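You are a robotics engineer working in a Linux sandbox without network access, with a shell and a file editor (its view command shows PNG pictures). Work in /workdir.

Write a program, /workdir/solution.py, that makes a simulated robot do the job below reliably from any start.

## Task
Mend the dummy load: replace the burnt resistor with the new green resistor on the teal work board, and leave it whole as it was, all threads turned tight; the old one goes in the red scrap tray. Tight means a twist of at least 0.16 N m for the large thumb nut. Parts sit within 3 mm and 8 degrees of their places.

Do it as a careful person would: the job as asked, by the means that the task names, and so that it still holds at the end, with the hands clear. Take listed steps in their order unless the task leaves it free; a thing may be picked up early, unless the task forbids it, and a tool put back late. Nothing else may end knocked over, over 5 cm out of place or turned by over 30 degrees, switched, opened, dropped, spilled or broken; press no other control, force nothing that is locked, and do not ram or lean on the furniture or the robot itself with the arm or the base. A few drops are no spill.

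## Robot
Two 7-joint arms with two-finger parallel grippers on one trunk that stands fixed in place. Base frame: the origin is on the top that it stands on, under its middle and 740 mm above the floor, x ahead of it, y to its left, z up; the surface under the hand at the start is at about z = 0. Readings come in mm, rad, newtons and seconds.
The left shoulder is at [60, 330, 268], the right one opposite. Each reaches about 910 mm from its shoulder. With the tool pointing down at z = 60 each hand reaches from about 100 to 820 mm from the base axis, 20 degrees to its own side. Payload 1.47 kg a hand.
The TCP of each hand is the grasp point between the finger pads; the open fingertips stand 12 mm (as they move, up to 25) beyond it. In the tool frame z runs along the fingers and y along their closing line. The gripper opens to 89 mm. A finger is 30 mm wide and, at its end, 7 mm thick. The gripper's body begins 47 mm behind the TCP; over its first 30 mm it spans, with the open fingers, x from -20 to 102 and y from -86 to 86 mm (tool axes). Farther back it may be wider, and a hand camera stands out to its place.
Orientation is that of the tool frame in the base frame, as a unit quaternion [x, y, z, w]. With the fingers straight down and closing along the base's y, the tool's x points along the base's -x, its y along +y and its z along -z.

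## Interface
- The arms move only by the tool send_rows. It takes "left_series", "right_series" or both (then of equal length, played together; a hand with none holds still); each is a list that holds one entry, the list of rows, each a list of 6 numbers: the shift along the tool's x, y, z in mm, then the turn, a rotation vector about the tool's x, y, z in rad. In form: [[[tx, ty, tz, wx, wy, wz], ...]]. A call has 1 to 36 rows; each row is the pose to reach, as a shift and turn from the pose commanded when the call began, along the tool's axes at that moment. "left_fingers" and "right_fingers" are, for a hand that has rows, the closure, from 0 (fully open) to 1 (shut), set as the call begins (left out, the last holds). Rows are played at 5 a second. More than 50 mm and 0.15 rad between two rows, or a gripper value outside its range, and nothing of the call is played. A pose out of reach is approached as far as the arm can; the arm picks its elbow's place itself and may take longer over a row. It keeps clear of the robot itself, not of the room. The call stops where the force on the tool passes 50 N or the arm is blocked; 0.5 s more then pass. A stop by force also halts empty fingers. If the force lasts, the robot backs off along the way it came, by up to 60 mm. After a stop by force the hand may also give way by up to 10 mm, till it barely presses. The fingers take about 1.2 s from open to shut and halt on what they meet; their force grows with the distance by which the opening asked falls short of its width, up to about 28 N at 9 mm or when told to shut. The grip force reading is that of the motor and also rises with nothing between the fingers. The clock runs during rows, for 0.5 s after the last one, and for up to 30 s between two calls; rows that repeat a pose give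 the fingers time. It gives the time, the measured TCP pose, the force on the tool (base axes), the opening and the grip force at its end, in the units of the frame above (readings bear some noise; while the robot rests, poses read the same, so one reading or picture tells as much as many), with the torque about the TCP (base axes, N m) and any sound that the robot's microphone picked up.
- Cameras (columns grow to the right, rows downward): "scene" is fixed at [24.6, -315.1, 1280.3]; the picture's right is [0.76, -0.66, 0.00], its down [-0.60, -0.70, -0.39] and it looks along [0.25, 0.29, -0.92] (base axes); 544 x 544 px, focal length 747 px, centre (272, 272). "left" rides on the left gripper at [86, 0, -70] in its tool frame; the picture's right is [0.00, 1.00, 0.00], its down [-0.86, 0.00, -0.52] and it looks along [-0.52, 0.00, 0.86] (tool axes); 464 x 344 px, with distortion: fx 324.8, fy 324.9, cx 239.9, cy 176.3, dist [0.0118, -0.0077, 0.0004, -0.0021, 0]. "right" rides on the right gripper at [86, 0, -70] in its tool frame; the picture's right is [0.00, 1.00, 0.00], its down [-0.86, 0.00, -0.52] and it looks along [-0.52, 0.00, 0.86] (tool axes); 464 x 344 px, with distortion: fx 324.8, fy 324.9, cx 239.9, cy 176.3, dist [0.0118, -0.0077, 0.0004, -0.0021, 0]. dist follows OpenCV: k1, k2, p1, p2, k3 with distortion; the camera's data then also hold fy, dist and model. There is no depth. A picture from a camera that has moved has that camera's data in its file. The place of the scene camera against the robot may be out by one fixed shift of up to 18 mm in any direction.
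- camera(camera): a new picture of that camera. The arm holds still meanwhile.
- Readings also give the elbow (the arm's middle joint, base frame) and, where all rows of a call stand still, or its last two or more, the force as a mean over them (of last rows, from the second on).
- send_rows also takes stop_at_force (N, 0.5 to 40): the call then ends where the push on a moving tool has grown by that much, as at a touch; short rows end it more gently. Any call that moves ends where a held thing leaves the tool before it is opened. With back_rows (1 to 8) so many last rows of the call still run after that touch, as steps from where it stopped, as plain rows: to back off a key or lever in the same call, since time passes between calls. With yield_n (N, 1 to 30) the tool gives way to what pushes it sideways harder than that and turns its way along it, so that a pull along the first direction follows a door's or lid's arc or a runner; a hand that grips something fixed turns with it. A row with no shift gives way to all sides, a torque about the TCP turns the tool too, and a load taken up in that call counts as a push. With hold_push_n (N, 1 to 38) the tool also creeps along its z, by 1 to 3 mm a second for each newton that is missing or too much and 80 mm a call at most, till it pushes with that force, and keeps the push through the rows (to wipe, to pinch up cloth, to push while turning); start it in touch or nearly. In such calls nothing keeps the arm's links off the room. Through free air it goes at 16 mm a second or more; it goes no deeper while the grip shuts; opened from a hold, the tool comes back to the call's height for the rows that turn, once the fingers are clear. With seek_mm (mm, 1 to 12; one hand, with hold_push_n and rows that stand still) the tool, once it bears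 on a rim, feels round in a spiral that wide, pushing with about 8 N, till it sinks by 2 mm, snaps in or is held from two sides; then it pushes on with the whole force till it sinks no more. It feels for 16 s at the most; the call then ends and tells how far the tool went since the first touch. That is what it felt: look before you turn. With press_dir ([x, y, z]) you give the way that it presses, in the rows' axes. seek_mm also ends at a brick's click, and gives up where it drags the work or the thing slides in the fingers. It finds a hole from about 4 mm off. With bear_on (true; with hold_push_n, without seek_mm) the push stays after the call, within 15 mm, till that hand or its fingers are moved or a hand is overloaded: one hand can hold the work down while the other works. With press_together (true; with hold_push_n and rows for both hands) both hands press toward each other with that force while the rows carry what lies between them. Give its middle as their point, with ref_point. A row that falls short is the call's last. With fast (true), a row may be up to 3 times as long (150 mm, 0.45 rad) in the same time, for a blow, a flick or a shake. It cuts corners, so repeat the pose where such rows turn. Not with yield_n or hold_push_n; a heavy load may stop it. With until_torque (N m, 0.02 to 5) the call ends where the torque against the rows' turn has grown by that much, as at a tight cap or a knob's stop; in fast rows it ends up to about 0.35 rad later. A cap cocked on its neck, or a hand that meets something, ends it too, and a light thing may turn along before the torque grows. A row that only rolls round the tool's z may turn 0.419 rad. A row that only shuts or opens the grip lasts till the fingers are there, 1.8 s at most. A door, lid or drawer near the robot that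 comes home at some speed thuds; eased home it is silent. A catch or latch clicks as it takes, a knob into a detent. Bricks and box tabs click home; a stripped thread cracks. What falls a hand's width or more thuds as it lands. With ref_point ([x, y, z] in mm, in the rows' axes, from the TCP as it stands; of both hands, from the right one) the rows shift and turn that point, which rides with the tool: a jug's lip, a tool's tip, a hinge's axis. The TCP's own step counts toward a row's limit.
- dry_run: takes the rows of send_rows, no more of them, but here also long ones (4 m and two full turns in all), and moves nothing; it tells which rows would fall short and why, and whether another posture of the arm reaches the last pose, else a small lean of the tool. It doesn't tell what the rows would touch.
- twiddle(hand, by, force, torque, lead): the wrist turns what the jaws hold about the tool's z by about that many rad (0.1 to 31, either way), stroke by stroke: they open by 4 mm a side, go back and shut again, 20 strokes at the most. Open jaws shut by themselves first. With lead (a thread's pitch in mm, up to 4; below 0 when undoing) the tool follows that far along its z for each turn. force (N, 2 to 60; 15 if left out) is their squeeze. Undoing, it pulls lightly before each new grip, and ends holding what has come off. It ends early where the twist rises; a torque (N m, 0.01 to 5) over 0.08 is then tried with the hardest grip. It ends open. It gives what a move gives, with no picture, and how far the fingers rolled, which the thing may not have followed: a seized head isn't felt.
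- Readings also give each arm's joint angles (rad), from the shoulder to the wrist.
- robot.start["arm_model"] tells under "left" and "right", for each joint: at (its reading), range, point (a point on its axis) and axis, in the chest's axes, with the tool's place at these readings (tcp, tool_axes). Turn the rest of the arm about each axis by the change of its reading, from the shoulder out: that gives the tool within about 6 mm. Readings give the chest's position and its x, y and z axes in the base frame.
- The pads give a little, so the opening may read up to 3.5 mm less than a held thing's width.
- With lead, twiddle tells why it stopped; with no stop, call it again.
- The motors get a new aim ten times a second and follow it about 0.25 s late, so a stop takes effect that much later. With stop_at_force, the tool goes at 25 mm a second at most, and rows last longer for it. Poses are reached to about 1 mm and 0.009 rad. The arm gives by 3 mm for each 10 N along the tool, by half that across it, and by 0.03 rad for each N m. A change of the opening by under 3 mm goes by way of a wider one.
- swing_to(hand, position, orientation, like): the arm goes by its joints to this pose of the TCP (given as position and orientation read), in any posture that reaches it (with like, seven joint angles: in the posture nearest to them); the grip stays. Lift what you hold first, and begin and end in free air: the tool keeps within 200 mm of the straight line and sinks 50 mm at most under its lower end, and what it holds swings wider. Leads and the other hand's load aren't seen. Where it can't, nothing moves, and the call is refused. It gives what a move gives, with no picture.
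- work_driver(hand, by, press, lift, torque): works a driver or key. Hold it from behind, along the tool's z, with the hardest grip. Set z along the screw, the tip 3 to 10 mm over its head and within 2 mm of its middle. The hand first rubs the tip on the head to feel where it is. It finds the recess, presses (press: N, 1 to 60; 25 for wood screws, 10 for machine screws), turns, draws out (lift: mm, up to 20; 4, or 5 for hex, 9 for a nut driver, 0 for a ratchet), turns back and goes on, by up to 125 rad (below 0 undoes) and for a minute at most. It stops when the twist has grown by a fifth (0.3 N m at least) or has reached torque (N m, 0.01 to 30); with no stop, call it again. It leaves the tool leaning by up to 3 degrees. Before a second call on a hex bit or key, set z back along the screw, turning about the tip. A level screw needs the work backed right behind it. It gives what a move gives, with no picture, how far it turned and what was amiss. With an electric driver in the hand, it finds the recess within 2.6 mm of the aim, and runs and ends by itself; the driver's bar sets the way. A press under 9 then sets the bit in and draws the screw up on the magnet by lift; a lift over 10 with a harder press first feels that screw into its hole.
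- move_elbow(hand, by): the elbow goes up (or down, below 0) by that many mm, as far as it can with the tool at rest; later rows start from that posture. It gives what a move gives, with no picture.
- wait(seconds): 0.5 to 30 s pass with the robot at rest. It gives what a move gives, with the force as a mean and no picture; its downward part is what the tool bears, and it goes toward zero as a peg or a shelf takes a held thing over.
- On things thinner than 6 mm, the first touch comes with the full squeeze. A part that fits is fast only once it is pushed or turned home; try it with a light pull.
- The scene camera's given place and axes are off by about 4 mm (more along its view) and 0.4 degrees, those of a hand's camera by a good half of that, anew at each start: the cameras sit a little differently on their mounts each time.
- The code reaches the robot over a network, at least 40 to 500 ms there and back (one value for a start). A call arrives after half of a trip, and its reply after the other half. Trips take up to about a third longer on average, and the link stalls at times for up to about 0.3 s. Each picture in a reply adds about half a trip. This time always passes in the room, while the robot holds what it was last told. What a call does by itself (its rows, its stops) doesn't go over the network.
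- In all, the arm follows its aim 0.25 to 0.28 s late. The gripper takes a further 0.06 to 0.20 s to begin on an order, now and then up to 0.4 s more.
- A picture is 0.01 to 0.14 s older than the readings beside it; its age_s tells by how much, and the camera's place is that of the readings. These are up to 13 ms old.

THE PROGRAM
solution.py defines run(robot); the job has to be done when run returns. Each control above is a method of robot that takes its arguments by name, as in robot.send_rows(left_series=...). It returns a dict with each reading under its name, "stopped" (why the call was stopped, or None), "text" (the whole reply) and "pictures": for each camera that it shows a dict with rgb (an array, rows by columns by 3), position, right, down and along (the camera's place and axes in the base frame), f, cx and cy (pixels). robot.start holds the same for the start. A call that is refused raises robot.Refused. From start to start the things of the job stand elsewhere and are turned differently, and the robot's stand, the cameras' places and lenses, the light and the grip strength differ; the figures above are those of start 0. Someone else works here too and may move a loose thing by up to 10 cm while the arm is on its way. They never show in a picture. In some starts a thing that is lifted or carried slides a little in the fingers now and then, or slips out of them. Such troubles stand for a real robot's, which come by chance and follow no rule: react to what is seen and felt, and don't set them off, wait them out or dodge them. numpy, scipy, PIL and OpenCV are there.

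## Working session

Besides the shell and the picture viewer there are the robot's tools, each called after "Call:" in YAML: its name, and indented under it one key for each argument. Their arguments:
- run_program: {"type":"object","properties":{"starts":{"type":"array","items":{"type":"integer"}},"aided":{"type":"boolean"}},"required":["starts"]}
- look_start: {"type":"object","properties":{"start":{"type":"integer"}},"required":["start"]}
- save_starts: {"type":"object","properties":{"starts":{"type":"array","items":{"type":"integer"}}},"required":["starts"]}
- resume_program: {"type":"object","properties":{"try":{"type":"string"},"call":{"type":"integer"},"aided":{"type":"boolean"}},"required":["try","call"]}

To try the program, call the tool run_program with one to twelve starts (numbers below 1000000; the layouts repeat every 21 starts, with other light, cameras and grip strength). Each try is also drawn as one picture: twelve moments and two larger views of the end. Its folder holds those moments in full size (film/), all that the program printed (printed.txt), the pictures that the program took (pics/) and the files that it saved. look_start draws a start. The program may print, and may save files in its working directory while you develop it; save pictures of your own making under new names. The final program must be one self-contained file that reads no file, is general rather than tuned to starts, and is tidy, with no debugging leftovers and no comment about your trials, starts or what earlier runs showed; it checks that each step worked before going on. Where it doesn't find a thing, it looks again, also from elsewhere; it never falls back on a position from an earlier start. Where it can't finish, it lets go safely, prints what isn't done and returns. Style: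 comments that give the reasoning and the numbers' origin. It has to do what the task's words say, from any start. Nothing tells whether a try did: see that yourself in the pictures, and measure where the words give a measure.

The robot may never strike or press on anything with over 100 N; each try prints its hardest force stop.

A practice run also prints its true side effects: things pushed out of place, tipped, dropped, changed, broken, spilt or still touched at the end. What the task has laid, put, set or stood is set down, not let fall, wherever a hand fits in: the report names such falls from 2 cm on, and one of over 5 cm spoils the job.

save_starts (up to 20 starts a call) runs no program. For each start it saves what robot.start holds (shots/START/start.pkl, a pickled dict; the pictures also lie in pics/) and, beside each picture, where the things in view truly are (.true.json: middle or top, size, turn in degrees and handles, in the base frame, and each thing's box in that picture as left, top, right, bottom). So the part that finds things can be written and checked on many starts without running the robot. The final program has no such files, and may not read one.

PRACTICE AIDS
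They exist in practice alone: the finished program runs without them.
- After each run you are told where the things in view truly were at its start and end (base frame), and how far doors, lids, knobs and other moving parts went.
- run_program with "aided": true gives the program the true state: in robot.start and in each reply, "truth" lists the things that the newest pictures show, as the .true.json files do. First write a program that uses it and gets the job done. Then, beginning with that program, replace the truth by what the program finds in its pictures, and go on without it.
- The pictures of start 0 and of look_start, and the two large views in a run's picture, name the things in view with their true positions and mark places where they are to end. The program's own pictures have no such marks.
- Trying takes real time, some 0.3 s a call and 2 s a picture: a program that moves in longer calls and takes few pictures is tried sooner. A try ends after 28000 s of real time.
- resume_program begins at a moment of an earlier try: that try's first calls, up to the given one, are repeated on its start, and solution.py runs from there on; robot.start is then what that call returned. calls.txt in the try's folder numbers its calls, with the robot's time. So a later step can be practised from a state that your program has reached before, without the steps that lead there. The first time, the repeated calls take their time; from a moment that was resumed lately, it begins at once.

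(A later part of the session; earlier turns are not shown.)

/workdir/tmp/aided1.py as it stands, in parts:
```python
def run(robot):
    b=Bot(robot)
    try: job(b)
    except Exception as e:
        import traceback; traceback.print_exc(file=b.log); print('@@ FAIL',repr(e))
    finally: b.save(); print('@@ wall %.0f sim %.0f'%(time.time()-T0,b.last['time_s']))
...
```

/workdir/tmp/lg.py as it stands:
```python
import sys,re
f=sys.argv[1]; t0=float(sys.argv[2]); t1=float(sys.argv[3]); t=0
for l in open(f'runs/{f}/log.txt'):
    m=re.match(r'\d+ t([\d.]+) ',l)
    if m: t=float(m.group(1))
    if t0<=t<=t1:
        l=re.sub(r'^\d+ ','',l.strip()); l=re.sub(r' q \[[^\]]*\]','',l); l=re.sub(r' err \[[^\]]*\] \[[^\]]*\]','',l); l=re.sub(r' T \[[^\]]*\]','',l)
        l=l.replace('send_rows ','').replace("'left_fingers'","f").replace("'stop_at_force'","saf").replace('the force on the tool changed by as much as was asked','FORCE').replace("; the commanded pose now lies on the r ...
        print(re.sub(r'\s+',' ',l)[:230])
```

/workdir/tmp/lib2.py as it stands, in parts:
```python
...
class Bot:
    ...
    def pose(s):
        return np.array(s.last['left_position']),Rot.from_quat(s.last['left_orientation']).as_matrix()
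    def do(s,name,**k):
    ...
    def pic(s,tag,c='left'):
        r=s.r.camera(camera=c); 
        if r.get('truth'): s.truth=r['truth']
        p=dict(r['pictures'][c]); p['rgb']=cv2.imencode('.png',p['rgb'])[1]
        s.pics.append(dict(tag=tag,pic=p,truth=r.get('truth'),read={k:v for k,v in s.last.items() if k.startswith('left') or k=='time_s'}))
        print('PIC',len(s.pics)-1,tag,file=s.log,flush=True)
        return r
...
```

```bash
cd /workdir; cat > tmp/slides.py <<'E'
import sys,re,numpy as np
for f in sys.argv[1:]:
    seg=[];prev=None
    def flush():
        global seg
        if len(seg)>2:
            a=np.array([s[1] for s in seg]); rng=a.max(0)-a.min(0); tl=max(s[2] for s in seg)
            if rng.max()>1.7 or tl>0: print(f.split('/')[1],'t%.0f w%.0f'%(seg[0][0],seg[0][3]),[(s[0],s[1].tolist(),s[2]) for i,s in enumerate(seg) if i==0 or np.abs(s[1]-seg[i-1][1]).max()>1.2 or s[2]!=seg[i-1][2]][:6])
        seg=[]
    for l in open(f):
        m=re.search(r'^\d+ t([\d.]+) .* w ([\d.]+) ([\d.]+) q .*HELD \[([^\]]*)\] tilt (\d+)',l)
        if not m: continue
        t,w,g=map(float,m.groups()[:3]); o=np.array(m.group(4).split(),float)
        if g>15 and w>10: seg.append((t,o,int(m.group(5)),w))
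        else: flush()
E
python tmp/slides.py runs/008_start*/log.txt; grep -h "off after" runs/008_start*/log.txt | sort | uniq -c; python tmp/lg.py 008_start9 318 335;  python tmp/lg.py 008_start2 334 345
```

```text
008_start0 t264 w19 [(263.9, [1.2, 0.1, 35.4], 1)]
008_start0 t294 w20 [(294.1, [0.3, -0.3, 35.2], 1)]
008_start1 t290 w19 [(289.5, [-0.6, -0.0, 34.8], 1), (301.0, [-0.6, -0.3, 34.7], 0)]
008_start1 t324 w20 [(324.0, [-0.2, -0.2, 35.5], 1), (333.0, [-0.6, 0.3, 35.4], 0)]
008_start10 t278 w19 [(278.1, [1.4, 0.4, 34.9], 0), (284.1, [1.0, 0.3, 34.9], 1), (289.2, [1.2, 0.6, 34.7], 0)]
008_start10 t311 w20 [(311.1, [-0.2, -0.5, 36.0], 1)]
008_start10 t485 w24 [(485.2, [0.1, -0.1, 20.3], 0), (490.9, [-0.1, -0.1, 19.7], 1), (495.9, [0.1, 0.1, 20.2], 0)]
008_start11 t329 w20 [(328.6, [0.5, 0.3, 34.3], 0), (330.8, [0.0, 0.1, 51.2], 1)]
008_start11 t508 w24 [(507.7, [-0.4, -0.0, 20.1], 0), (518.2, [0.5, -0.4, 20.4], 1), (522.4, [0.2, -0.5, 20.1], 0)]
008_start2 t332 w20 [(332.3, [-0.2, 0.3, 35.0], 1), (336.9, [-0.4, 0.3, 34.7], 0)]
008_start2 t526 w25 [(526.0, [0.3, -0.6, 18.4], 1), (527.6, [-0.6, 0.1, 4.7], 1)]
008_start3 t303 w20 [(303.4, [0.3, -0.7, 34.6], 1)]
008_start4 t280 w19 [(279.8, [-0.5, 0.6, 35.0], 1), (290.6, [-0.6, -0.1, 34.8], 0)]
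008_start5 t273 w19 [(273.0, [0.5, 0.7, 35.1], 1)]
008_start5 t304 w20 [(304.1, [0.6, 0.3, 35.8], 0), (312.6, [0.6, 0.3, 35.8], 1)]
008_start6 t304 w20 [(303.6, [0.7, -0.4, 36.0], 1), (312.1, [1.1, 0.2, 36.1], 0)]
008_start7 t317 w20 [(317.4, [-0.1, -0.2, 34.4], 1)]
008_start9 t379 w24 [(379.4, [-0.3, 0.0, 20.3], 0), (383.6, [-0.4, 0.3, 20.0], 1), (389.2, [-0.3, 0.3, 20.1], 0)]
      1 off after 10
     23 off after 9
t318.5 {f: 1.0} p [432.8 95.4 76.1] yaw 90 F [-0.4, -0.1, 0.1] w 19.6 27.8 HELD [ 0.4 -0.2 35.1] tilt 0 at [433.0, 95.0, 41.0]
PIC 36 held new
held new [ 0.35 -0.25 35.1 ] 0 19.6
t320.6 p [432.8 94.6 215.3] yaw 90 F [0.9, -0.6, -1.3] w 19.6 28.1 HELD [ 0.6 -0.2 35.3] tilt 0 at [433.0, 94.0, 180.0]
PIC 37 held new
held new [ 0.55 -0.25 35.3 ] 0 19.6
t322.5 p [363.9 12.3 214.1] yaw 90 F [0.0, -0.6, -0.9] w 19.6 27.8 HELD [ 0.3 -0.1 35.1] tilt 0 at [364.0, 12.0, 179.0]
PIC 38 held new
held new [ 0.25 -0.05 35.1 ] 0 19.6
t324.4 p [365.9 11.3 122.5] yaw 90 F [0.2, 0.3, 3.8] w 0.1 7.9 HELD [-1. 5.1 56.5] tilt 6 at [361.0, 12.0, 66.0]
t325.6 {saf: 4} p [364.8 12.1 122.3] yaw 90 F [1.4, 0.9, 0.2] w 0.1 20.7 HELD [ 0. 0.9 57.3] tilt 0 at [364.0, 12.0, 65.0] ["stopped in row 3 (left hand): FORCE"]
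@@ res retry [364.8 12.1 122.3] [ 0.25 -0.05 35.1 ]
t326.7 p [364.9 11.8 124.3] yaw 90 F [-0.2, 0.2, -1.0] w 0.1 20.3 HELD [-0.5 1. 59.3] tilt 0 at [364.0, 12.0, 65.0]
PIC 39 held new
held new [-0.45 0.98 59.3 ] 0 0.1
t328.2 p [365.4 11.6 147.2] yaw 90 F [-0.6, 0.6, -0.3] w 0.1 19.8 HELD [-0.7 1.5 82.2] tilt 0 at [364.0, 12.0, 65.0]
t330.9 {saf: 4} p [365.4 11.5 121.5] yaw 90 F [1.0, -0.3, -0.1] w 0.1 19.5 HELD [-0.6 1.5 56.5] tilt 0 at [364.0, 12.0, 65.0]
t332.6 {f: 0.51} p [365.4 11.5 121.6] yaw 90 F [0.3, 0.3, -0.5] w 43.0 0.1 HELD [-0.6 1.5 56.6] tilt 0 at [364.0, 12.0, 65.0]
t334.2 p [364.6 13. 218.1] yaw 90 F [-0.7, 0.9, 0.1] w 43.0 0.1 HELD [ 0.8 0.8 153.1] tilt 0 at [364.0, 12.0, 65.0]
t334.7 p [271.2 152.8 214.7] yaw 90 F [0.2, -0.5, -0.2] w 20.3 28.2 HELD [-0.1 0.2 34.7] tilt 1 at [271.0, 153.0, 180.0]
PIC 37 held new
held new [-0.05 0.25 34.7 ] 1 20.3
t336.9 p [364.3 111.5 214.7] yaw 90 F [0.1, -0.1, 0.0] w 20.3 28.1 HELD [-0.4 0.3 34.7] tilt 0 at [364.0, 112.0, 180.0]
PIC 38 held new
held new [-0.35 0.35 34.7 ] 0 20.3
t339.1 p [364.7 111.9 119. ] yaw 90 F [-0.2, 0.8, -0.2] w 20.3 28.0 HELD [ 0. 0.7 35. ] tilt 0 at [364.0, 112.0, 84.0]
t341.0 {saf: 4} p [364. 111.4 109.8] yaw 90 F [0.0, 0.0, -1.3] w 20.3 28.2 HELD [-0.5 0. 34.8] tilt 0 at [364.0, 112.0, 75.0] ["stopped in row 6 (left hand): FORCE"]
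@@ res retry [364. 111.4 109.8] [-0.35 0.35 34.7 ]
t342.1 p [364.5 111.3 121.3] yaw 90 F [-0.1, 0.1, -0.8] w 20.3 27.9 HELD [ 0.4 -0.5 34.3] tilt 0 at [365.0, 111.0, 87.0]
PIC 39 held new
held new [ 0.45 -0.45 34.3 ] 0 20.3
t343.7 p [364. 112.8 119. ] yaw 90 F [-0.1, 0.3, -0.6] w 20.3 27.8 HELD [-0.1 0. 35. ] tilt 0 at [364.0, 113.0, 84.0]
```

```bash
cd /workdir; python tmp/lg.py 008_start11 326 345; cat > tmp/dump.py <<'E'
import pickle,sys,cv2,numpy as np
# dump.py out cols scale  run:tag[:k] ...
out,cols,sc=sys.argv[1],int(sys.argv[2]),float(sys.argv[3]); ims=[]
for a in sys.argv[4:]:
    run,tag,*k=a.split(':'); P=pickle.load(open(f'runs/{run}/pics.pkl','rb'))
    S=[(i,p) for i,p in enumerate(P) if (p['tag']==tag if not tag.isdigit() else i==int(tag))]
    if k: S=[S[int(j)] for j in k[0].split(',') if int(j)<len(S)]
    for i,p in S:
        im=cv2.imdecode(p['pic']['rgb'],1)[:,:,::-1].copy(); im=cv2.resize(im,(int(464*sc),int(344*sc)),interpolation=cv2.INTER_CUBIC)
        cv2.putText(im,f"{run[4:]} {i} {p['tag']}",(3,12),0,0.4,(0,255,255),1); ims.append(im)
while len(ims)%cols: ims.append(ims[0]*0)
cv2.imwrite(out,np.vstack([np.hstack(ims[i:i+cols]) for i in range(0,len(ims),cols)]))
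E
python tmp/dump.py tmp/m.png 4 1 $(for s in 0 1 2 3 4 5 6 7 8 9 10 11; do echo 008_start$s:survey:1; done)
```

```text
t327.0 {saf: 8} p [351.3 163.6 75.3] yaw 90 F [0.0, -0.7, 0.0] w 44.7 0.0 HELD [ 0.6 0.4 34.3] tilt 0 at [351.0, 163.0, 41.0]
t328.6 {f: 1.0} p [351.2 163.5 75.3] yaw 90 F [0.2, -0.4, 0.3] w 19.7 28.3 HELD [ 0.5 0.3 34.3] tilt 0 at [351.0, 163.0, 41.0]
PIC 36 held new
held new [ 0.5 0.3 34.3] 0 19.7
t330.8 p [350. 164. 216.2] yaw 90 F [1.2, -0.4, -0.7] w 19.2 28.0 HELD [ 0. 0.1 51.2] tilt 1 at [350.0, 164.0, 165.0]
PIC 37 held new
held new [ 0. 0.14 51.2 ] 1 19.2
t333.1 p [314.7 11.5 214.9] yaw 90 F [0.9, 0.5, -0.1] w 19.2 27.7 HELD [-0.6 -0.1 50.9] tilt 1 at [315.0, 12.0, 164.0]
PIC 38 held new
held new [-0.57 -0.08 50.9 ] 1 19.2
t335.0 p [313.8 12.2 135. ] yaw 90 F [0.0, -0.1, -0.5] w 19.2 28.0 HELD [-0.8 0.9 51. ] tilt 1 at [313.0, 13.0, 84.0]
t337.5 {saf: 4} p [314.3 11.3 116. ] yaw 90 F [-0.4, 0.6, 0.8] w 19.2 27.8 HELD [-0.8 0.5 51. ] tilt 1 at [314.0, 12.0, 65.0] ["stopped in row 9 (left hand): FORCE"]
t338.8 {f: 0.51} p [314.3 11.3 116. ] yaw 90 F [0.3, 0.8, -0.4] w 43.6 0.1 HELD [-0.7 0.4 51. ] tilt 0 at [314.0, 12.0, 65.0]
t340.6 p [313.1 11.8 214.9] yaw 90 F [0.6, -0.2, -0.2] w 43.6 0.0 HELD [ -0.4 -0.3 149.9] tilt 0 at [314.0, 12.0, 65.0]
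t344.0 p [314.2 36.4 214.6] yaw 180 F [-0.4, 0.9, 0.3] w 43.6 0.1 HELD [ -0.8 -23.6 149.6] tilt 0 at [314.0, 60.0, 65.0]
PIC 39 mended
```

View /workdir/tmp/m.png

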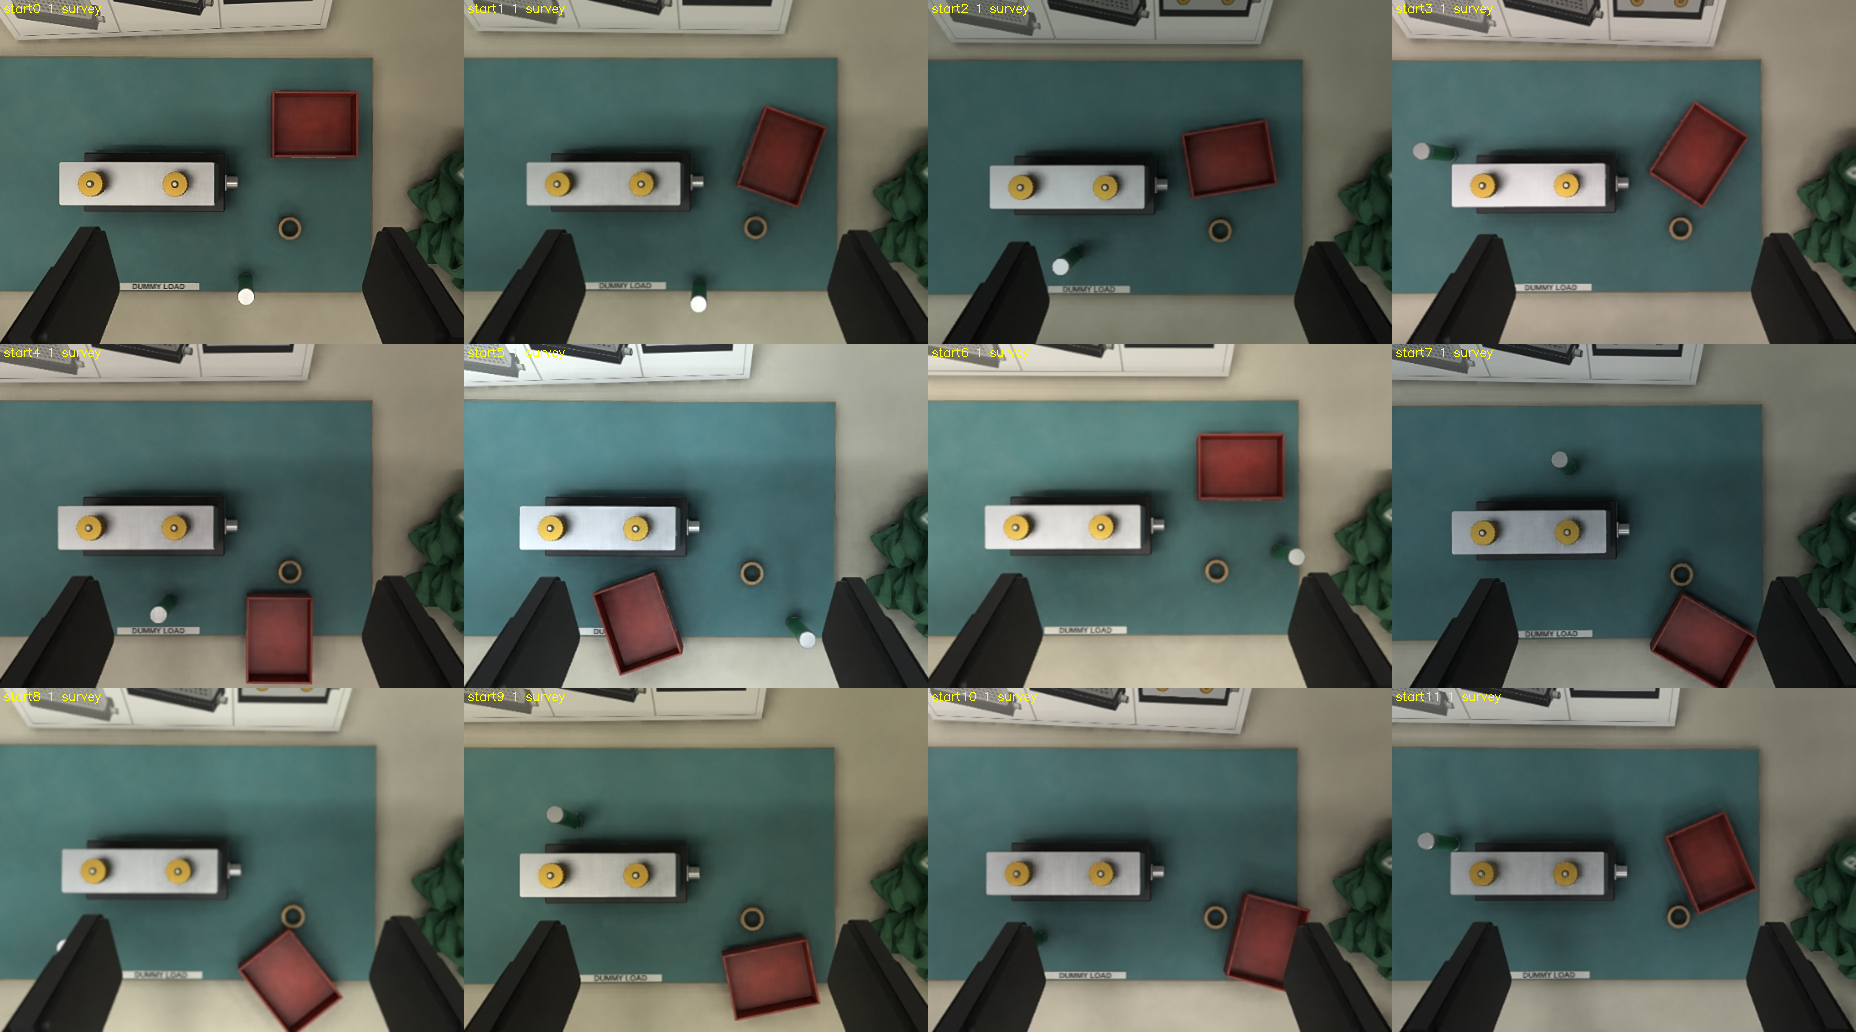

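```bash
cd /workdir; python tmp/dump.py tmp/m.png 4 1 $(for s in 5 7 8 9; do echo 008_start$s:open:0,1 008_start$s:empty:1 008_start$s:"laid cover" | tr ' ' '\n' | sed 's/^cover$//' >/dev/null; done) 008_start5:open:0,1 008_start5:empty:1 "008_start5:pre cover" 008_start7:open:0,1 008_start7:empty:1 "008_start7:pre cover" 008_start8:open:0,1 008_start8:empty:1 "008_start8:pre cover" "008_start5:held new:1" "008_start7:held new:1" "008_start8:held new:1" "008_start11:held new:1" "008_start5:held cover:4" "008_start7:held cover:4" "008_start8:held cover:4" "008_start11:held cover:4"
```

```text
(no output)
```

View /workdir/tmp/m.png

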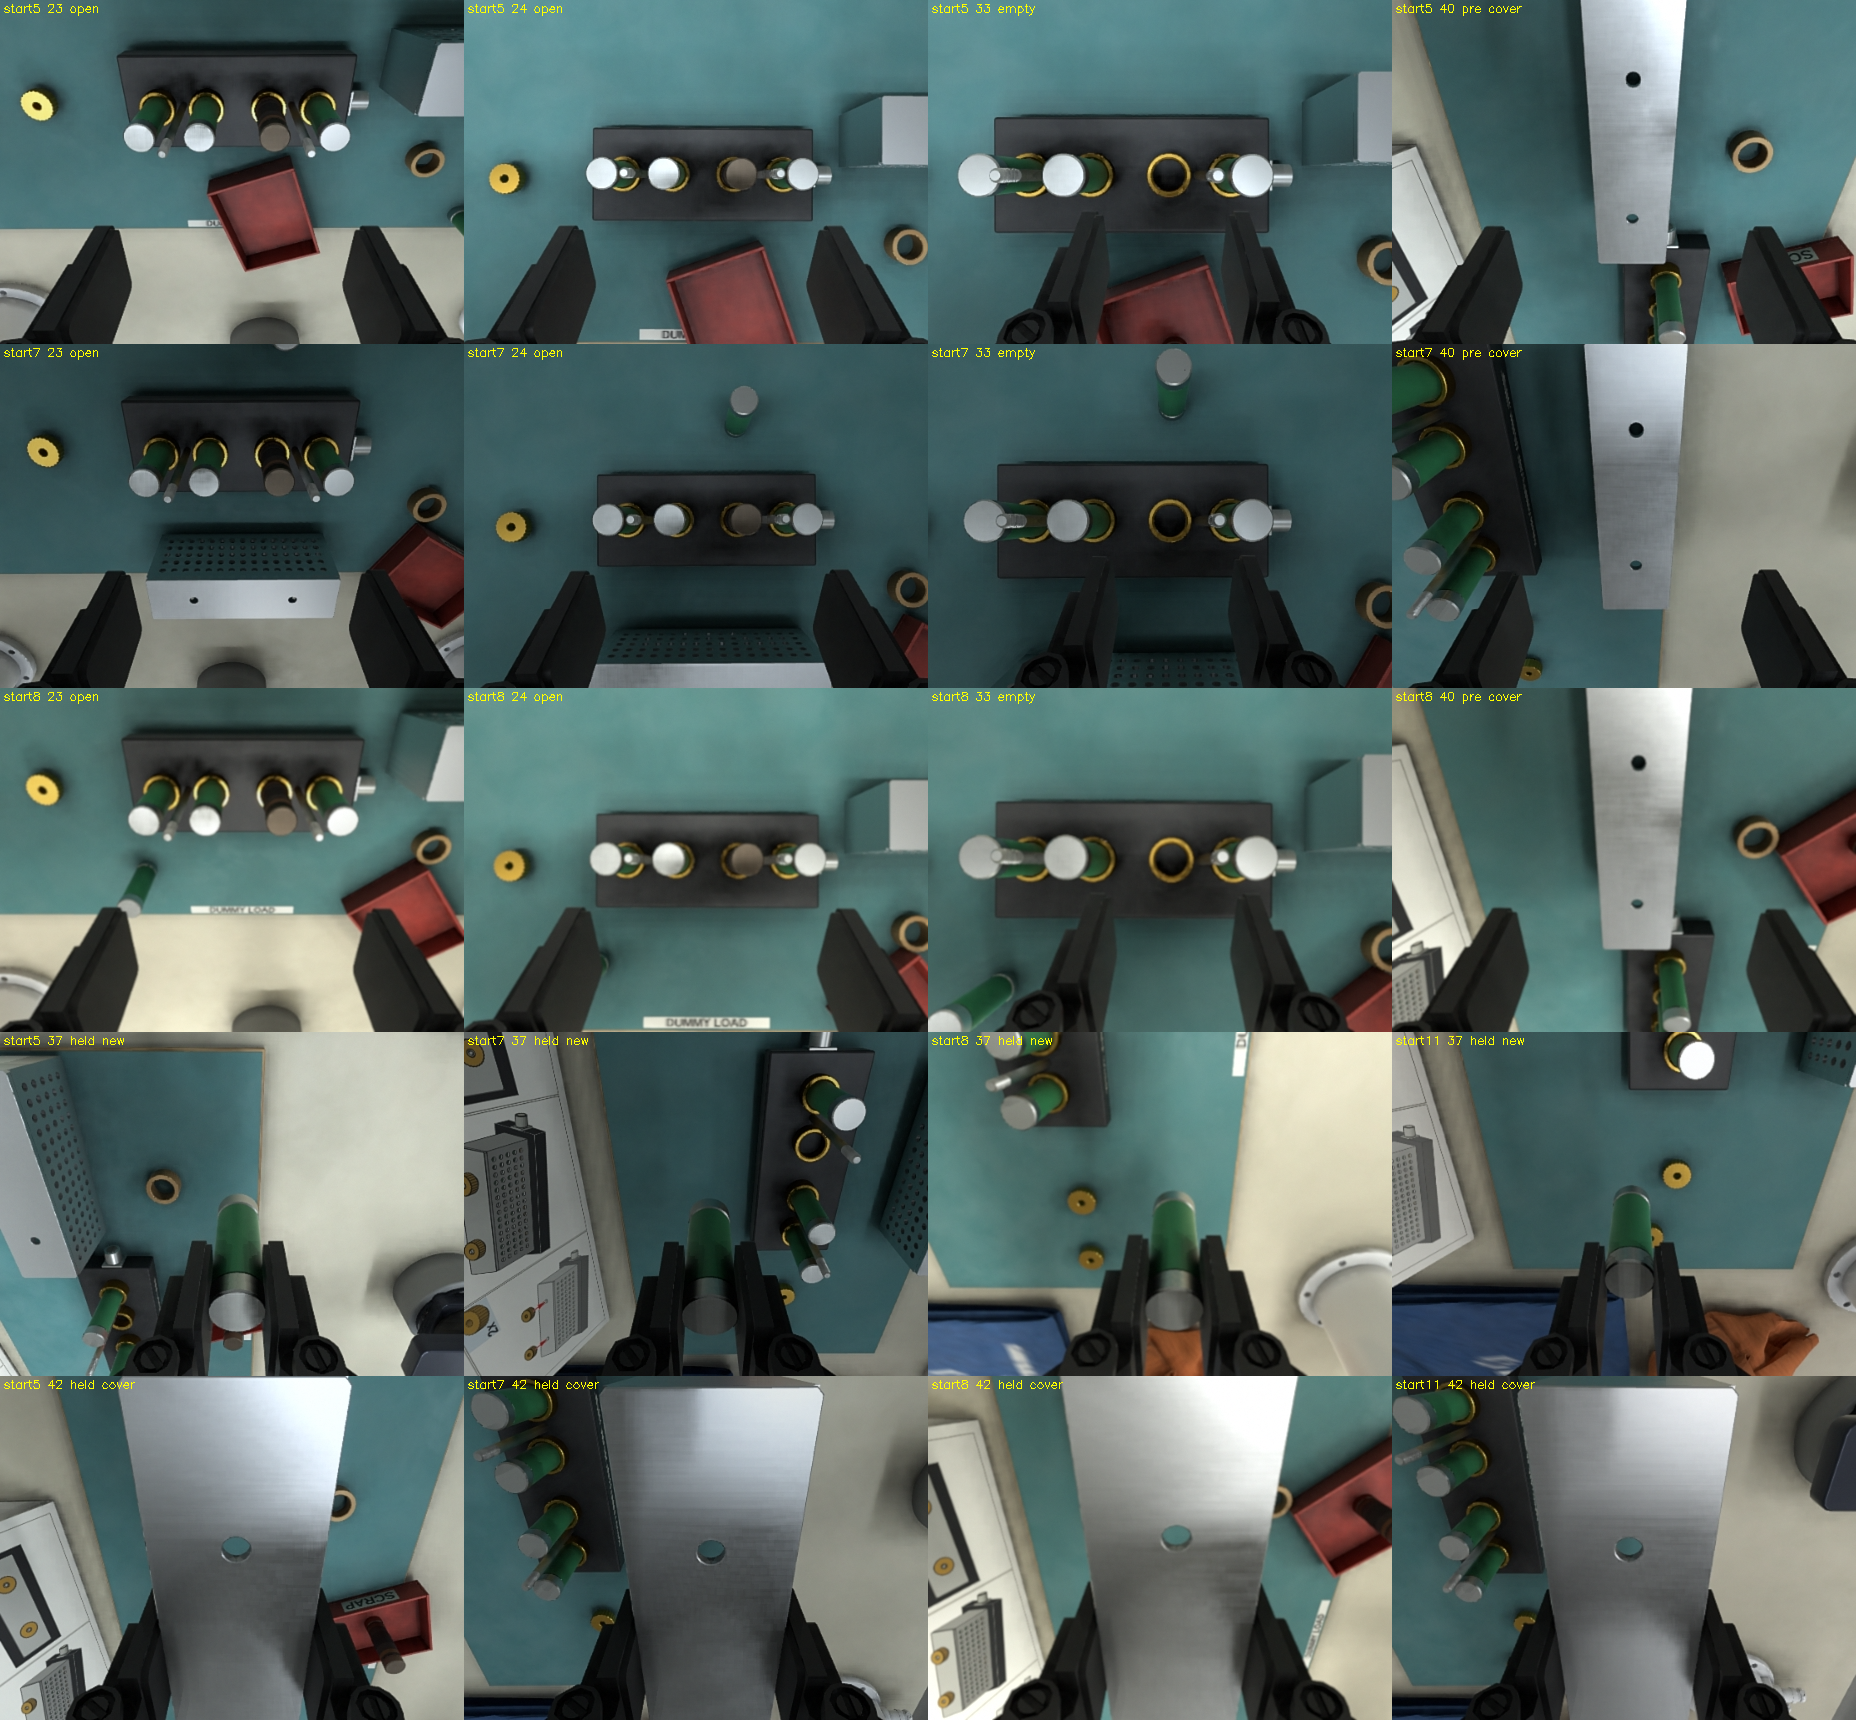

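```bash
cd /workdir; cat > tmp/vis0.py <<'E'
import numpy as np, cv2
from scipy.spatial.transform import Rotation
from scipy.optimize import least_squares
UP=np.array([0.,0,1])
def turn(v): return Rotation.from_rotvec(v).as_matrix()
def unit(v): return v/np.maximum(np.linalg.norm(v,axis=-1,keepdims=True),1e-9)
class View:
    def __init__(s,pic,mount=np.zeros(6)):
        s.rgb=np.asarray(pic['rgb']); s.size=np.array(s.rgb.shape[1::-1])
        s.lab=cv2.GaussianBlur(cv2.cvtColor(s.rgb.astype(np.float32)/255,cv2.COLOR_RGB2Lab),(0,0),0.7)
        s.given=np.array(pic['position'],float),Rotation.from_matrix(np.array([pic['right'],pic['down'],pic['along']]).T).as_matrix()
        s.f=np.array([pic['f'],pic.get('fy',pic['f'])]); s.c=np.array([pic['cx'],pic['cy']])+OFF
        s.dist=np.array(pic.get('dist',[0]*5),float); s.remount(mount)
    def remount(s,m):
        s.eye=s.given[0]+s.given[1]@m[:3]; s.axes=s.given[1]@turn(np.array(m[3:])/1000)
    def project(s,P):
        q=(np.asarray(P,float)-s.eye)@s.axes; x,y=np.moveaxis(q[...,:2]/np.maximum(q[...,2:],1),-1,0)
        k1,k2,p1,p2,k3=s.dist; r=np.minimum(x*x+y*y,1.5); g=1+r*(k1+r*(k2+r*k3))
        return np.stack([x*g+2*p1*x*y+p2*(r+2*x*x),y*g+p1*(r+2*y*y)+2*p2*x*y],-1)*s.f+s.c
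    def on_level(s,uv,z):
        K=np.array([[s.f[0],0,s.c[0]],[0,s.f[1],s.c[1]],[0,0,1]])
        xy=cv2.undistortPoints(np.asarray(uv,float).reshape(-1,1,2),K,s.dist)[:,0]
        d=np.c_[xy,np.ones(len(xy))]@s.axes.T
        return (s.eye+d*((z-s.eye[2])/d[:,2:])).reshape(np.shape(uv)[:-1]+(3,))
    def inside(s,uv,m=2): return np.all((uv>=m)&(uv<=s.size-1-m),axis=-1)
    def sample(s,img,uv):
        uv=np.asarray(uv,np.float32); shape=uv.shape[:-1]; uv=uv.reshape(-1,uv.shape[-2],2) if uv.ndim>1 else uv.reshape(1,1,2)
        return cv2.remap(img,uv,None,cv2.INTER_LINEAR,borderMode=cv2.BORDER_REPLICATE).reshape(shape+img.shape[2:])
OFF=0.0
def arc(c,u,v,r,a0,a1,n):
    a=np.linspace(a0,a1,n,endpoint=False)[:,None]+(a1-a0)/n/2
    return c+r*(np.cos(a)*u+np.sin(a)*v),np.cos(a)*v-np.sin(a)*u
def line(a,b,n):
    return a+(np.arange(n)[:,None]+.5)/n*(b-a),np.tile(unit(b-a),(n,1))
def join(parts): return np.vstack([p for p,_ in parts]),np.vstack([t for _,t in parts])
def cylinder(eye,c,axis,r,length,crease=0,n=36):
    d=eye-c; axis=axis*np.sign(d@axis); side=d-axis*(d@axis); u=unit(side+1e-6); v=np.cross(axis,u)
    half=np.arccos(min(1,r/np.linalg.norm(side+1e-6))); top=c+axis*length/2; foot=c-axis*length/2
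    parts=[arc(top,u,v,r,half,2*np.pi-half,n*2//3),arc(foot,u,v,r,-half,half,n//2)]
    for sg in (1,-1):
        w=r*(np.cos(half)*u+sg*np.sin(half)*v); parts.append(line(foot+w,top+w,max(2,int(length/5))))
    if crease: parts.append(arc(top,u,v,r,-half,half,n//3))
    return parts
def edges(view,shape,reach):
    P,T=shape; uv=view.project(P); t=unit(view.project(P+0.1*T)-uv); n=t[:,::-1]*[1,-1]
    s=np.arange(-reach-1,reach+1.01,0.5)
    prof=sum(view.sample(view.lab,(uv+k*t)[:,None]+s[:,None]*n[:,None]) for k in (-1,0,1))/3
    g=np.linalg.norm(prof[:,2:]-prof[:,:-2],axis=-1); s=s[1:-1]
    peak=(g[:,1:-1]>=g[:,:-2])&(g[:,1:-1]>g[:,2:])
    i=np.argmax(peak*np.sqrt(g[:,1:-1])*np.exp(-0.5*(s[1:-1]/reach)**2),axis=1)+1; k=np.arange(len(g))
    a,b,c=g[k,i-1],g[k,i],g[k,i+1]
    off=s[i]+0.25*np.clip((a-c)/np.minimum(a-2*b+c,-1e-6),-2,2)
    w=np.clip((b-1)/4,0,1)*peak[k,i-1]*view.inside(uv,reach/2+2)
    return uv+off[:,None]*n,n,w
def fit(shapes,x0,slack,reaches=(6,4,3,2)):
    """shapes(x) -> list of (view,(P,T))"""
    x0=np.array(x0,float); x=x0.copy(); slack=np.array(slack,float)
    for reach in reaches:
        found=[edges(v,s,reach) for v,s in shapes(x)]
        w=np.concatenate([f[2] for f in found])
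        def miss(x): return np.concatenate([np.sum((v.project(s[0])-f[0])*f[1],1) for (v,s),f in zip(shapes(x),found)])
        r0=miss(x); J=np.array([(miss(x+np.eye(len(x))[i]*slack[i]*1e-3)-r0)/1e-3 for i in range(len(x))]).T
        d=np.zeros(len(x))
        for _ in range(8):
            W=w/(1+((r0+J@d)/(reach/4))**2)*0.5
            d=np.linalg.solve(J.T@(W[:,None]*J)+np.eye(len(x)),-J.T@(W*r0)-(x-x0)/slack)
        x=x+d*slack
    r=r0+J@d
    return x,float(np.mean((w>0.3)&(abs(r)<1)))
E
cat > tmp/h.py <<'E'
import pickle,cv2,numpy as np,glob
np.set_printoptions(precision=2,suppress=True,linewidth=220)
def load(run):
    P=pickle.load(open(f'/workdir/runs/{run}/pics.pkl','rb'))
    for p in P: p['pic']['rgb']=cv2.imdecode(p['pic']['rgb'],1)
    return P
def things(p,name): return [t for t in (p['truth'] or []) if t['name']==name and 'centre' in t]
def draw(view,shapes,z=4,pad=20,box=None):
    im=cv2.resize(view.rgb[:,:,::-1],None,fx=z,fy=z,interpolation=cv2.INTER_CUBIC); U=[]
    for P,T in shapes:
        uv=(view.project(P)+.5)*z-.5; U.append(uv)
        for u in uv: cv2.circle(im,(int(round(u[0])),int(round(u[1]))),1,(255,0,255),-1)
    if box:
        c=np.vstack(U); c=(c.min(0)+c.max(0))/2; return cv2.getRectSubPix(im,box,(float(c[0]),float(c[1])))
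    return im
def grid(ims,cols,out='/workdir/tmp/m.png'):
    ims=list(ims)
    while len(ims)%cols: ims.append(ims[0]*0)
    cv2.imwrite(out,np.vstack([np.hstack(ims[i:i+cols]) for i in range(0,len(ims),cols)]))
E
cat > tmp/t1.py <<'E'
import sys; sys.path.insert(0,'tmp')
from h import *; from vis0 import *
ims=[]
for s in range(12):
    P=load(f'008_start{s}'); C=[p for p in P if p['tag']=='cal']
    nuts=sorted([np.array(t['centre'],float) for t in things(C[0],'large thumb nut')],key=lambda p:p[1])
    V=[View(p['pic']) for p in C]
    # each view on its own first
    obs=[]
    for v in V:
        for k,n in enumerate(nuts):
            sh=lambda x:[(v,join(cylinder(v.eye,np.r_[x[:2],110],UP,x[2],14)))]
            x,q=fit(sh,np.r_[n[:2],13],[10,10,.5],(10,8,6,4,3,2,2)); obs.append((v,k,v.project(np.r_[x[:2],110]),x,q))
            if s in(0,7,8) and k==0: ims.append(draw(v,[sh(x)[0][1]],box=(360,360)))
    def res(x):
        r=[]
        for v,k,uv,_,_ in obs: v.remount(x[:6]); r.append((v.project(np.r_[x[6+2*k:8+2*k],110])-uv)/0.3)
        return np.r_[np.ravel(r),x[:3]/2.5,x[3:6]/4]
    o=least_squares(res,np.r_[np.zeros(6),nuts[0][:2],nuts[1][:2]]); x=o.x
    print(s,'mount',x[:6],'nut err',x[6:8]-nuts[0][:2],x[8:]-nuts[1][:2],'rms px %.2f'%(np.sqrt(np.mean(o.fun[:-6]**2))*.3),'r %.2f'%np.mean([o[3][2] for o in obs]),'q %.2f'%min(o[4] for o in obs), 'sep %.2f'%np.linalg.norm(x[6:8]-x[8:]))
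grid(ims,5)
E
python tmp/t1.py
```

```text
0 mount [-0.15  4.27 -6.2   5.92 -1.43 -0.43] nut err [ 1.57 -1.77] [1.81 0.76] rms px 0.39 r 12.48 q 0.65 sep 88.53
1 mount [-0.6   2.63 -5.07  2.01 -3.66  0.  ] nut err [ 1.23 -0.78] [1.31 0.95] rms px 0.37 r 12.47 q 0.65 sep 87.73
2 mount [-1.53 -0.8  -3.57  4.31 -0.26 -1.64] nut err [ 1.83 -1.49] [1.55 0.11] rms px 0.35 r 12.67 q 0.63 sep 87.60
3 mount [-0.95  2.04 -6.57 10.88  2.77  0.53] nut err [ 1.81 -0.52] [ 1.51 -0.1 ] rms px 0.40 r 12.34 q 0.65 sep 86.42
4 mount [ 1.05  2.08 -3.2   0.01 -1.36  2.89] nut err [-1.61 -0.73] [-1.26  1.66] rms px 0.39 r 12.65 q 0.63 sep 88.40
5 mount [ 1.39  0.86 -5.11 -0.68 -1.93 -0.23] nut err [-0.02 -2.22] [ 0.17 -0.29] rms px 0.31 r 12.53 q 0.63 sep 87.93
6 mount [ 0.97  3.32 -5.25  1.89  0.93 -1.03] nut err [-2.06 -1.26] [-2.24  1.33] rms px 0.42 r 12.49 q 0.63 sep 88.59
7 mount [-1.97  2.87 -6.62 12.46  1.06  2.65] nut err [ 0.45 -2.38] [ 0.31 -0.94] rms px 0.45 r 12.46 q 0.65 sep 87.45
8 mount [-2.17  3.99 -2.28  2.47 -1.86 -2.98] nut err [ 0.48 -2.01] [ 0.58 -0.54] rms px 0.27 r 12.47 q 0.67 sep 87.47
9 mount [ 0.02  2.71 -3.29  7.34 -0.08  0.53] nut err [-0.61 -2.79] [-0.67 -0.83] rms px 0.34 r 12.63 q 0.63 sep 87.97
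10 mount [ 1.25  1.34 -4.17  6.15  0.5   0.35] nut err [-1.12 -0.59] [-0.83 -0.36] rms px 0.27 r 12.41 q 0.63 sep 86.23
11 mount [ 1.12  2.33 -5.25 12.09  1.65  1.72] nut err [-0.09 -1.2 ] [ 0.21 -1.32] rms px 0.41 r 12.37 q 0.63 sep 85.88
```

View /workdir/tmp/m.png

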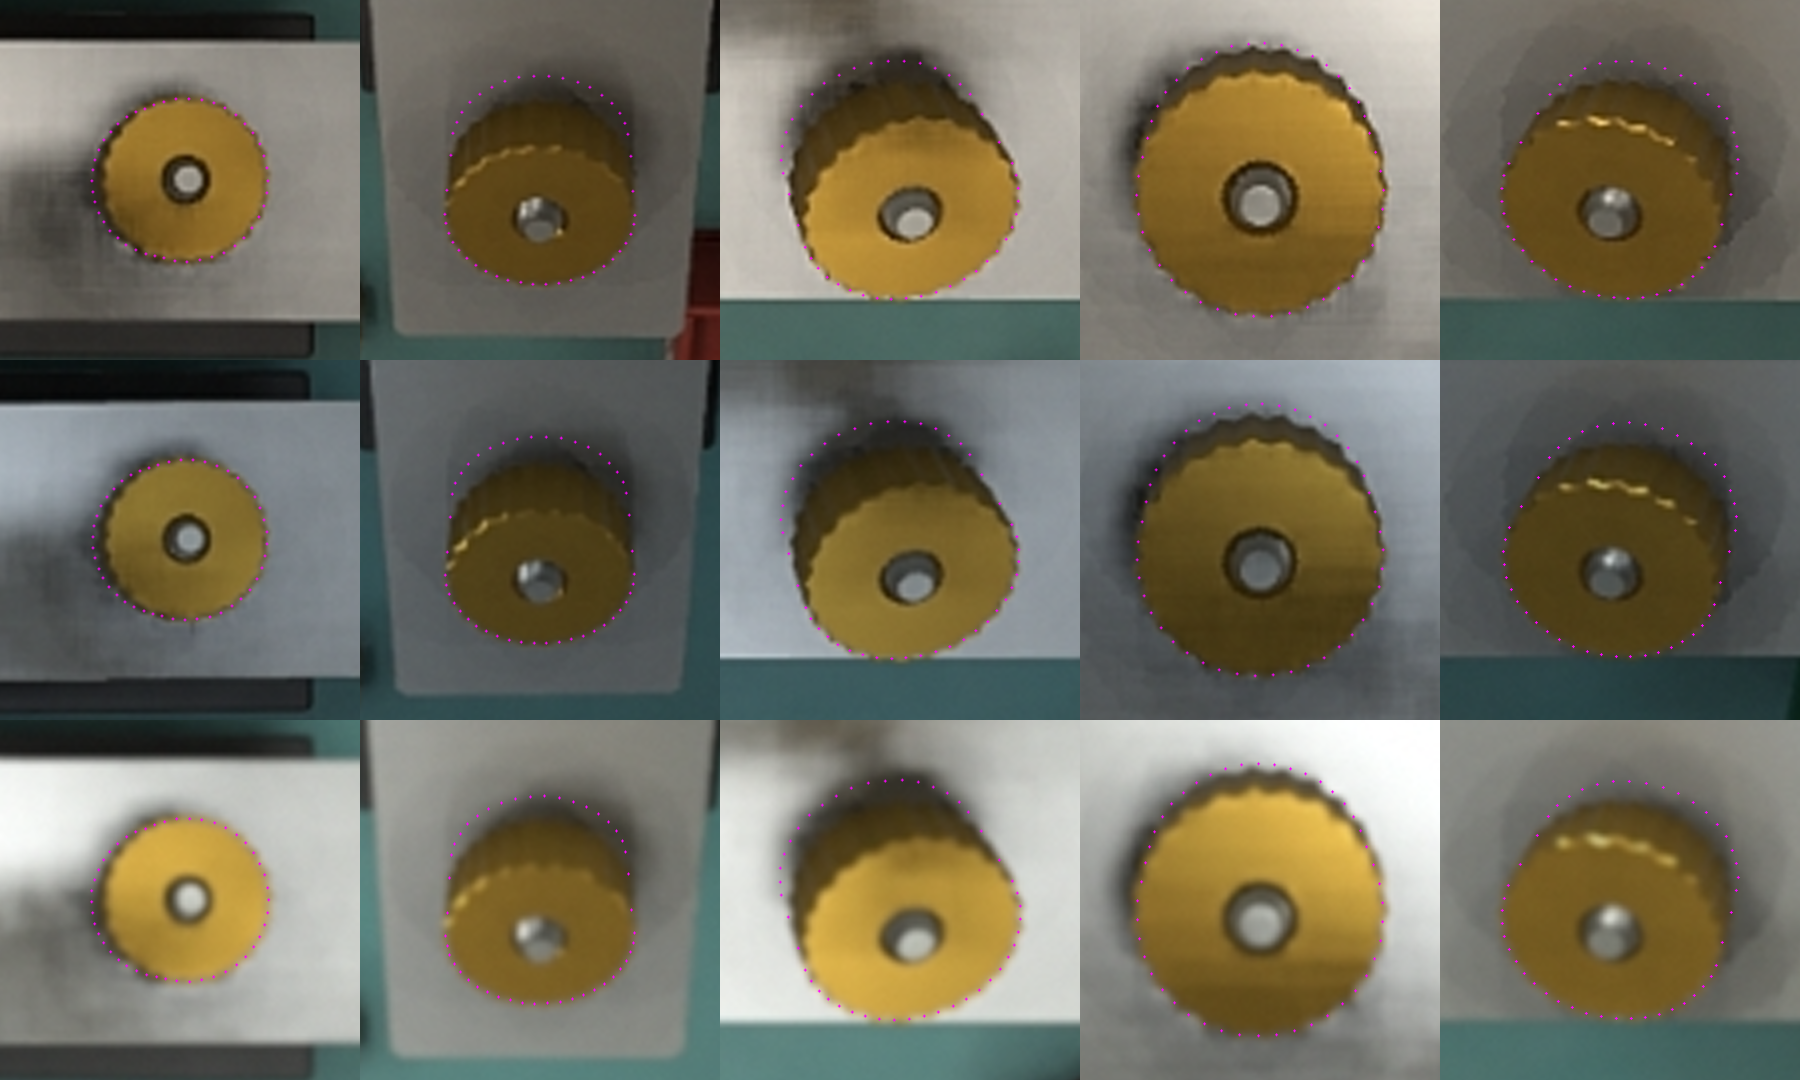

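```bash
cd /workdir; cat > tmp/t1.py <<'E'
import sys; sys.path.insert(0,'tmp')
from h import *; from vis0 import *
def nut(eye,top,r=12.5,h=9.5,b=3.6):
    return join(cylinder(eye,top-UP*h/2,UP,r,h,crease=1)+[arc(top,np.array([1.,0,0]),np.array([0,1.,0]),b,0,2*np.pi,16)])
for s in (0,2,4,6,9):
    P=load(f'008_start{s}'); C=[p for p in P if p['tag']=='cal']
    nuts=sorted([np.array(t['centre'],float) for t in things(C[0],'large thumb nut')],key=lambda p:p[1])
    V=[View(p['pic']) for p in C]
    print(s)
    for v in V:
        out=[]
        for k,n in enumerate(nuts):
            sh=lambda x:[(v,nut(v.eye,np.r_[x[:2],117],*x[2:]))]
            x,q=fit(sh,np.r_[n[:2],12.5,9.5,3.6],[10,10,.5,2,.5],(10,8,6,4,3,2,2)); out+=[x[:2]-n[:2],x[2:],round(q,2)]
        print('  ',*out)
E
python tmp/t1.py
```

```text
0
   [ 4.02 -0.93] [12.41  9.32  3.77] 0.86 [ 4.19 -1.02] [12.45  9.65  3.75] 0.89
   [1.97 4.28] [12.48  8.8   3.42] 0.95 [2.16 2.71] [12.47  9.14  2.98] 0.93
   [ 5.45 -0.2 ] [12.43  9.1   3.69] 0.97 [ 5.59 -1.59] [12.35  9.44  3.71] 0.99
   [ 1.26 -3.6 ] [12.38  9.87  3.78] 0.92 [ 1.51 -5.11] [12.41  9.2   3.64] 1.0
   [-2.32  0.61] [12.46  8.9   3.55] 0.96 [-2.13 -0.91] [12.47  8.85  3.46] 0.95
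2
   [-0.32 -2.24] [12.44  9.09  3.77] 0.86 [-0.44 -2.03] [12.42  9.13  3.7 ] 0.84
   [ 3.34 -2.33] [12.73  9.    3.45] 0.92 [ 3.2  -1.85] [12.76  8.89  3.06] 0.95
   [-0.02 -2.64] [12.68  9.41  3.65] 0.95 [-0.3  -1.88] [12.57  9.76  3.72] 0.96
   [0.34 0.6 ] [12.64  9.91  3.81] 0.95 [0.17 1.37] [12.62  9.66  3.72] 0.97
   [3.21 0.72] [12.7   8.99  3.47] 0.96 [3.18 1.2 ] [12.71  9.12  3.6 ] 0.99
4
   [0.25 0.66] [12.56  9.22  3.8 ] 0.89 [0.28 1.69] [12.5   8.96  3.75] 0.8
   [-2.18  2.86] [12.71  8.9   3.36] 0.93 [-2.13  3.05] [12.73  9.2   3.04] 0.95
   [1.02 1.31] [12.64  9.38  3.72] 0.97 [1.   1.79] [12.6   9.47  3.71] 0.96
   [-0.81 -2.21] [12.58 10.05  3.8 ] 0.95 [-0.81 -2.08] [12.6   9.43  3.69] 1.0
   [-4.01 -0.55] [12.64  9.13  3.63] 0.96 [-4.01 -0.24] [12.67  9.07  3.55] 0.97
6
   [0.39 1.01] [12.38  9.6   3.68] 0.91 [0.22 1.36] [12.46  9.55  3.71] 0.89
   [-3.3  4.5] [12.46  8.83  3.4 ] 0.93 [-3.24  3.22] [12.54  9.03  3.07] 0.95
   [1.43 1.13] [12.4   9.45  3.69] 0.97 [1.3  0.59] [12.49  9.07  3.68] 0.97
   [-0.97 -2.95] [12.47  9.96  3.76] 0.96 [-0.95 -3.74] [12.5   9.24  3.62] 0.97
   [-5.85 -0.56] [12.49  8.93  3.51] 0.95 [-5.9  -1.51] [12.46  8.98  3.63] 0.99
9
   [ 0.21 -2.09] [12.51  9.14  3.79] 0.88 [ 0.04 -1.48] [12.46  9.02  3.77] 0.85
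   [-0.49 -0.09] [12.71  8.93  3.52] 0.92 [-0.59  0.2 ] [12.66  8.79  3.04] 0.95
   [ 1.24 -1.92] [12.68  9.17  3.67] 0.99 [ 1.03 -1.67] [12.58  9.38  3.73] 0.97
   [-0.53 -3.63] [12.55  9.93  3.81] 0.93 [-0.6  -3.43] [12.56  9.53  3.66] 0.97
   [-2.63 -1.78] [12.65  9.01  3.65] 0.95 [-2.85 -1.81] [12.61  9.14  3.56] 0.97
```

```bash
cd /workdir; cat > tmp/t2.py <<'E'
import sys; sys.path.insert(0,'tmp')
from h import *; from vis0 import *
for s in (0,2,4,6,9):
    P=load(f'008_start{s}'); C=[p for p in P if p['tag'] in('cal','survey')]
    print(s,{k:v for k,v in C[0]['pic'].items() if k not in('rgb','position','right','down','along')})
    for p in C[1:]:
        v=View(p['pic']); R=Rotation.from_quat(p['read']['left_orientation']).as_matrix(); t=np.array(p['read']['left_position'])
        print('   ',R.T@(v.eye-t),(R.T@v.axes[:,2]*100),(R.T@v.axes[:,0]*100))
E
python tmp/t2.py
```

```text
0 {'f': 324.8, 'cx': 239.9, 'cy': 176.3, 'fy': 324.9, 'dist': array([ 0.01, -0.01,  0.  , -0.  ,  0.  ]), 'model': 'radial', 'age_s': 0.021}
    [ 86.4    0.25 -68.4 ] [-51.7    0.11  85.6 ] [  0.02 100.    -0.12]
    [ 86.47   0.63 -68.7 ] [-51.67  -0.05  85.62] [ -0.06 100.     0.03]
    [ 85.09   1.75 -69.09] [-51.72   0.1   85.59] [  0.05 100.    -0.09]
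    [ 87.64   0.17 -69.23] [-51.78   0.12  85.55] [  0.14 100.    -0.05]
    [ 86.21  -1.9  -69.27] [-51.67   0.05  85.62] [  0.1 100.    0. ]
    [ 83.94  -0.4  -69.33] [-51.64  -0.05  85.63] [  0.05 100.     0.09]
2 {'f': 324.8, 'cx': 239.9, 'cy': 176.3, 'fy': 324.9, 'dist': array([ 0.01, -0.01,  0.  , -0.  ,  0.  ]), 'model': 'radial', 'age_s': 0.044}
    [ 86.39   0.54 -68.67] [-51.78  -0.02  85.55] [ -0.01 100.     0.02]
    [ 86.61   0.82 -68.07] [-51.73  -0.22  85.58] [ -0.07 100.     0.21]
    [ 85.1    1.48 -69.28] [-51.53   0.07  85.7 ] [ -0.06 100.    -0.12]
    [ 87.46   0.49 -69.27] [-51.7    0.11  85.6 ] [  0.43 100.     0.13]
    [ 86.6   -2.   -69.22] [-51.77   0.11  85.56] [  0.22 100.     0.  ]
    [ 84.06  -0.71 -69.07] [-51.68   0.13  85.61] [ -0.06 100.    -0.19]
4 {'f': 324.8, 'cx': 239.9, 'cy': 176.3, 'fy': 324.9, 'dist': array([ 0.01, -0.01,  0.  , -0.  ,  0.  ]), 'model': 'radial', 'age_s': 0.03}
    [ 83.67  -0.9  -70.16] [-51.59   0.17  85.66] [  0.11 100.    -0.13]
    [ 83.78   0.   -70.33] [-51.57   0.    85.68] [ -0.07 100.    -0.04]
    [ 86.    -1.45 -69.39] [-51.72   0.15  85.58] [ -0.05 100.    -0.21]
    [ 84.06  -0.67 -69.47] [-51.62   0.08  85.65] [  0.09 100.    -0.04]
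    [ 85.52   1.72 -69.14] [-51.62   0.02  85.65] [  0.14 100.     0.06]
    [ 87.06   0.1  -69.17] [-51.75  -0.04  85.57] [  0.01 100.     0.05]
6 {'f': 324.8, 'cx': 239.9, 'cy': 176.3, 'fy': 324.9, 'dist': array([ 0.01, -0.01,  0.  , -0.  ,  0.  ]), 'model': 'radial', 'age_s': 0.057}
    [ 83.69   0.28 -69.99] [-51.86  -0.29  85.5 ] [ -0.11 100.     0.27]
    [ 83.52   0.42 -70.1 ] [-51.85  -0.08  85.51] [ -0.19 100.    -0.02]
    [ 85.49  -2.45 -68.91] [-51.67   0.1   85.62] [  0.14 100.    -0.04]
    [ 83.6    0.24 -69.2 ] [-51.78  -0.17  85.55] [  0.08 100.     0.24]
    [ 85.7    1.88 -69.16] [-52.01   0.25  85.41] [  0.15 100.    -0.2 ]
    [ 87.54  -0.1  -68.93] [-51.62   0.19  85.65] [  0.18 100.    -0.11]
9 {'f': 324.8, 'cx': 239.9, 'cy': 176.3, 'fy': 324.9, 'dist': array([ 0.01, -0.01,  0.  , -0.  ,  0.  ]), 'model': 'radial', 'age_s': 0.029}
    [ 84.99   1.52 -69.84] [-51.79   0.24  85.55] [  0.07 100.    -0.24]
    [ 84.74   1.9  -69.4 ] [-51.78   0.04  85.55] [  0.05 100.    -0.02]
    [ 83.9   -0.49 -69.08] [-51.87  -0.09  85.5 ] [ -0.11 100.     0.03]
    [ 85.     1.51 -69.31] [-51.75   0.35  85.57] [  0.21 100.    -0.28]
    [ 87.3   0.3 -69.4] [-51.52   0.26  85.7 ] [  0.08 100.    -0.25]
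    [ 86.43  -2.02 -68.82] [-51.74  -0.02  85.57] [  0.09 100.     0.07]
```

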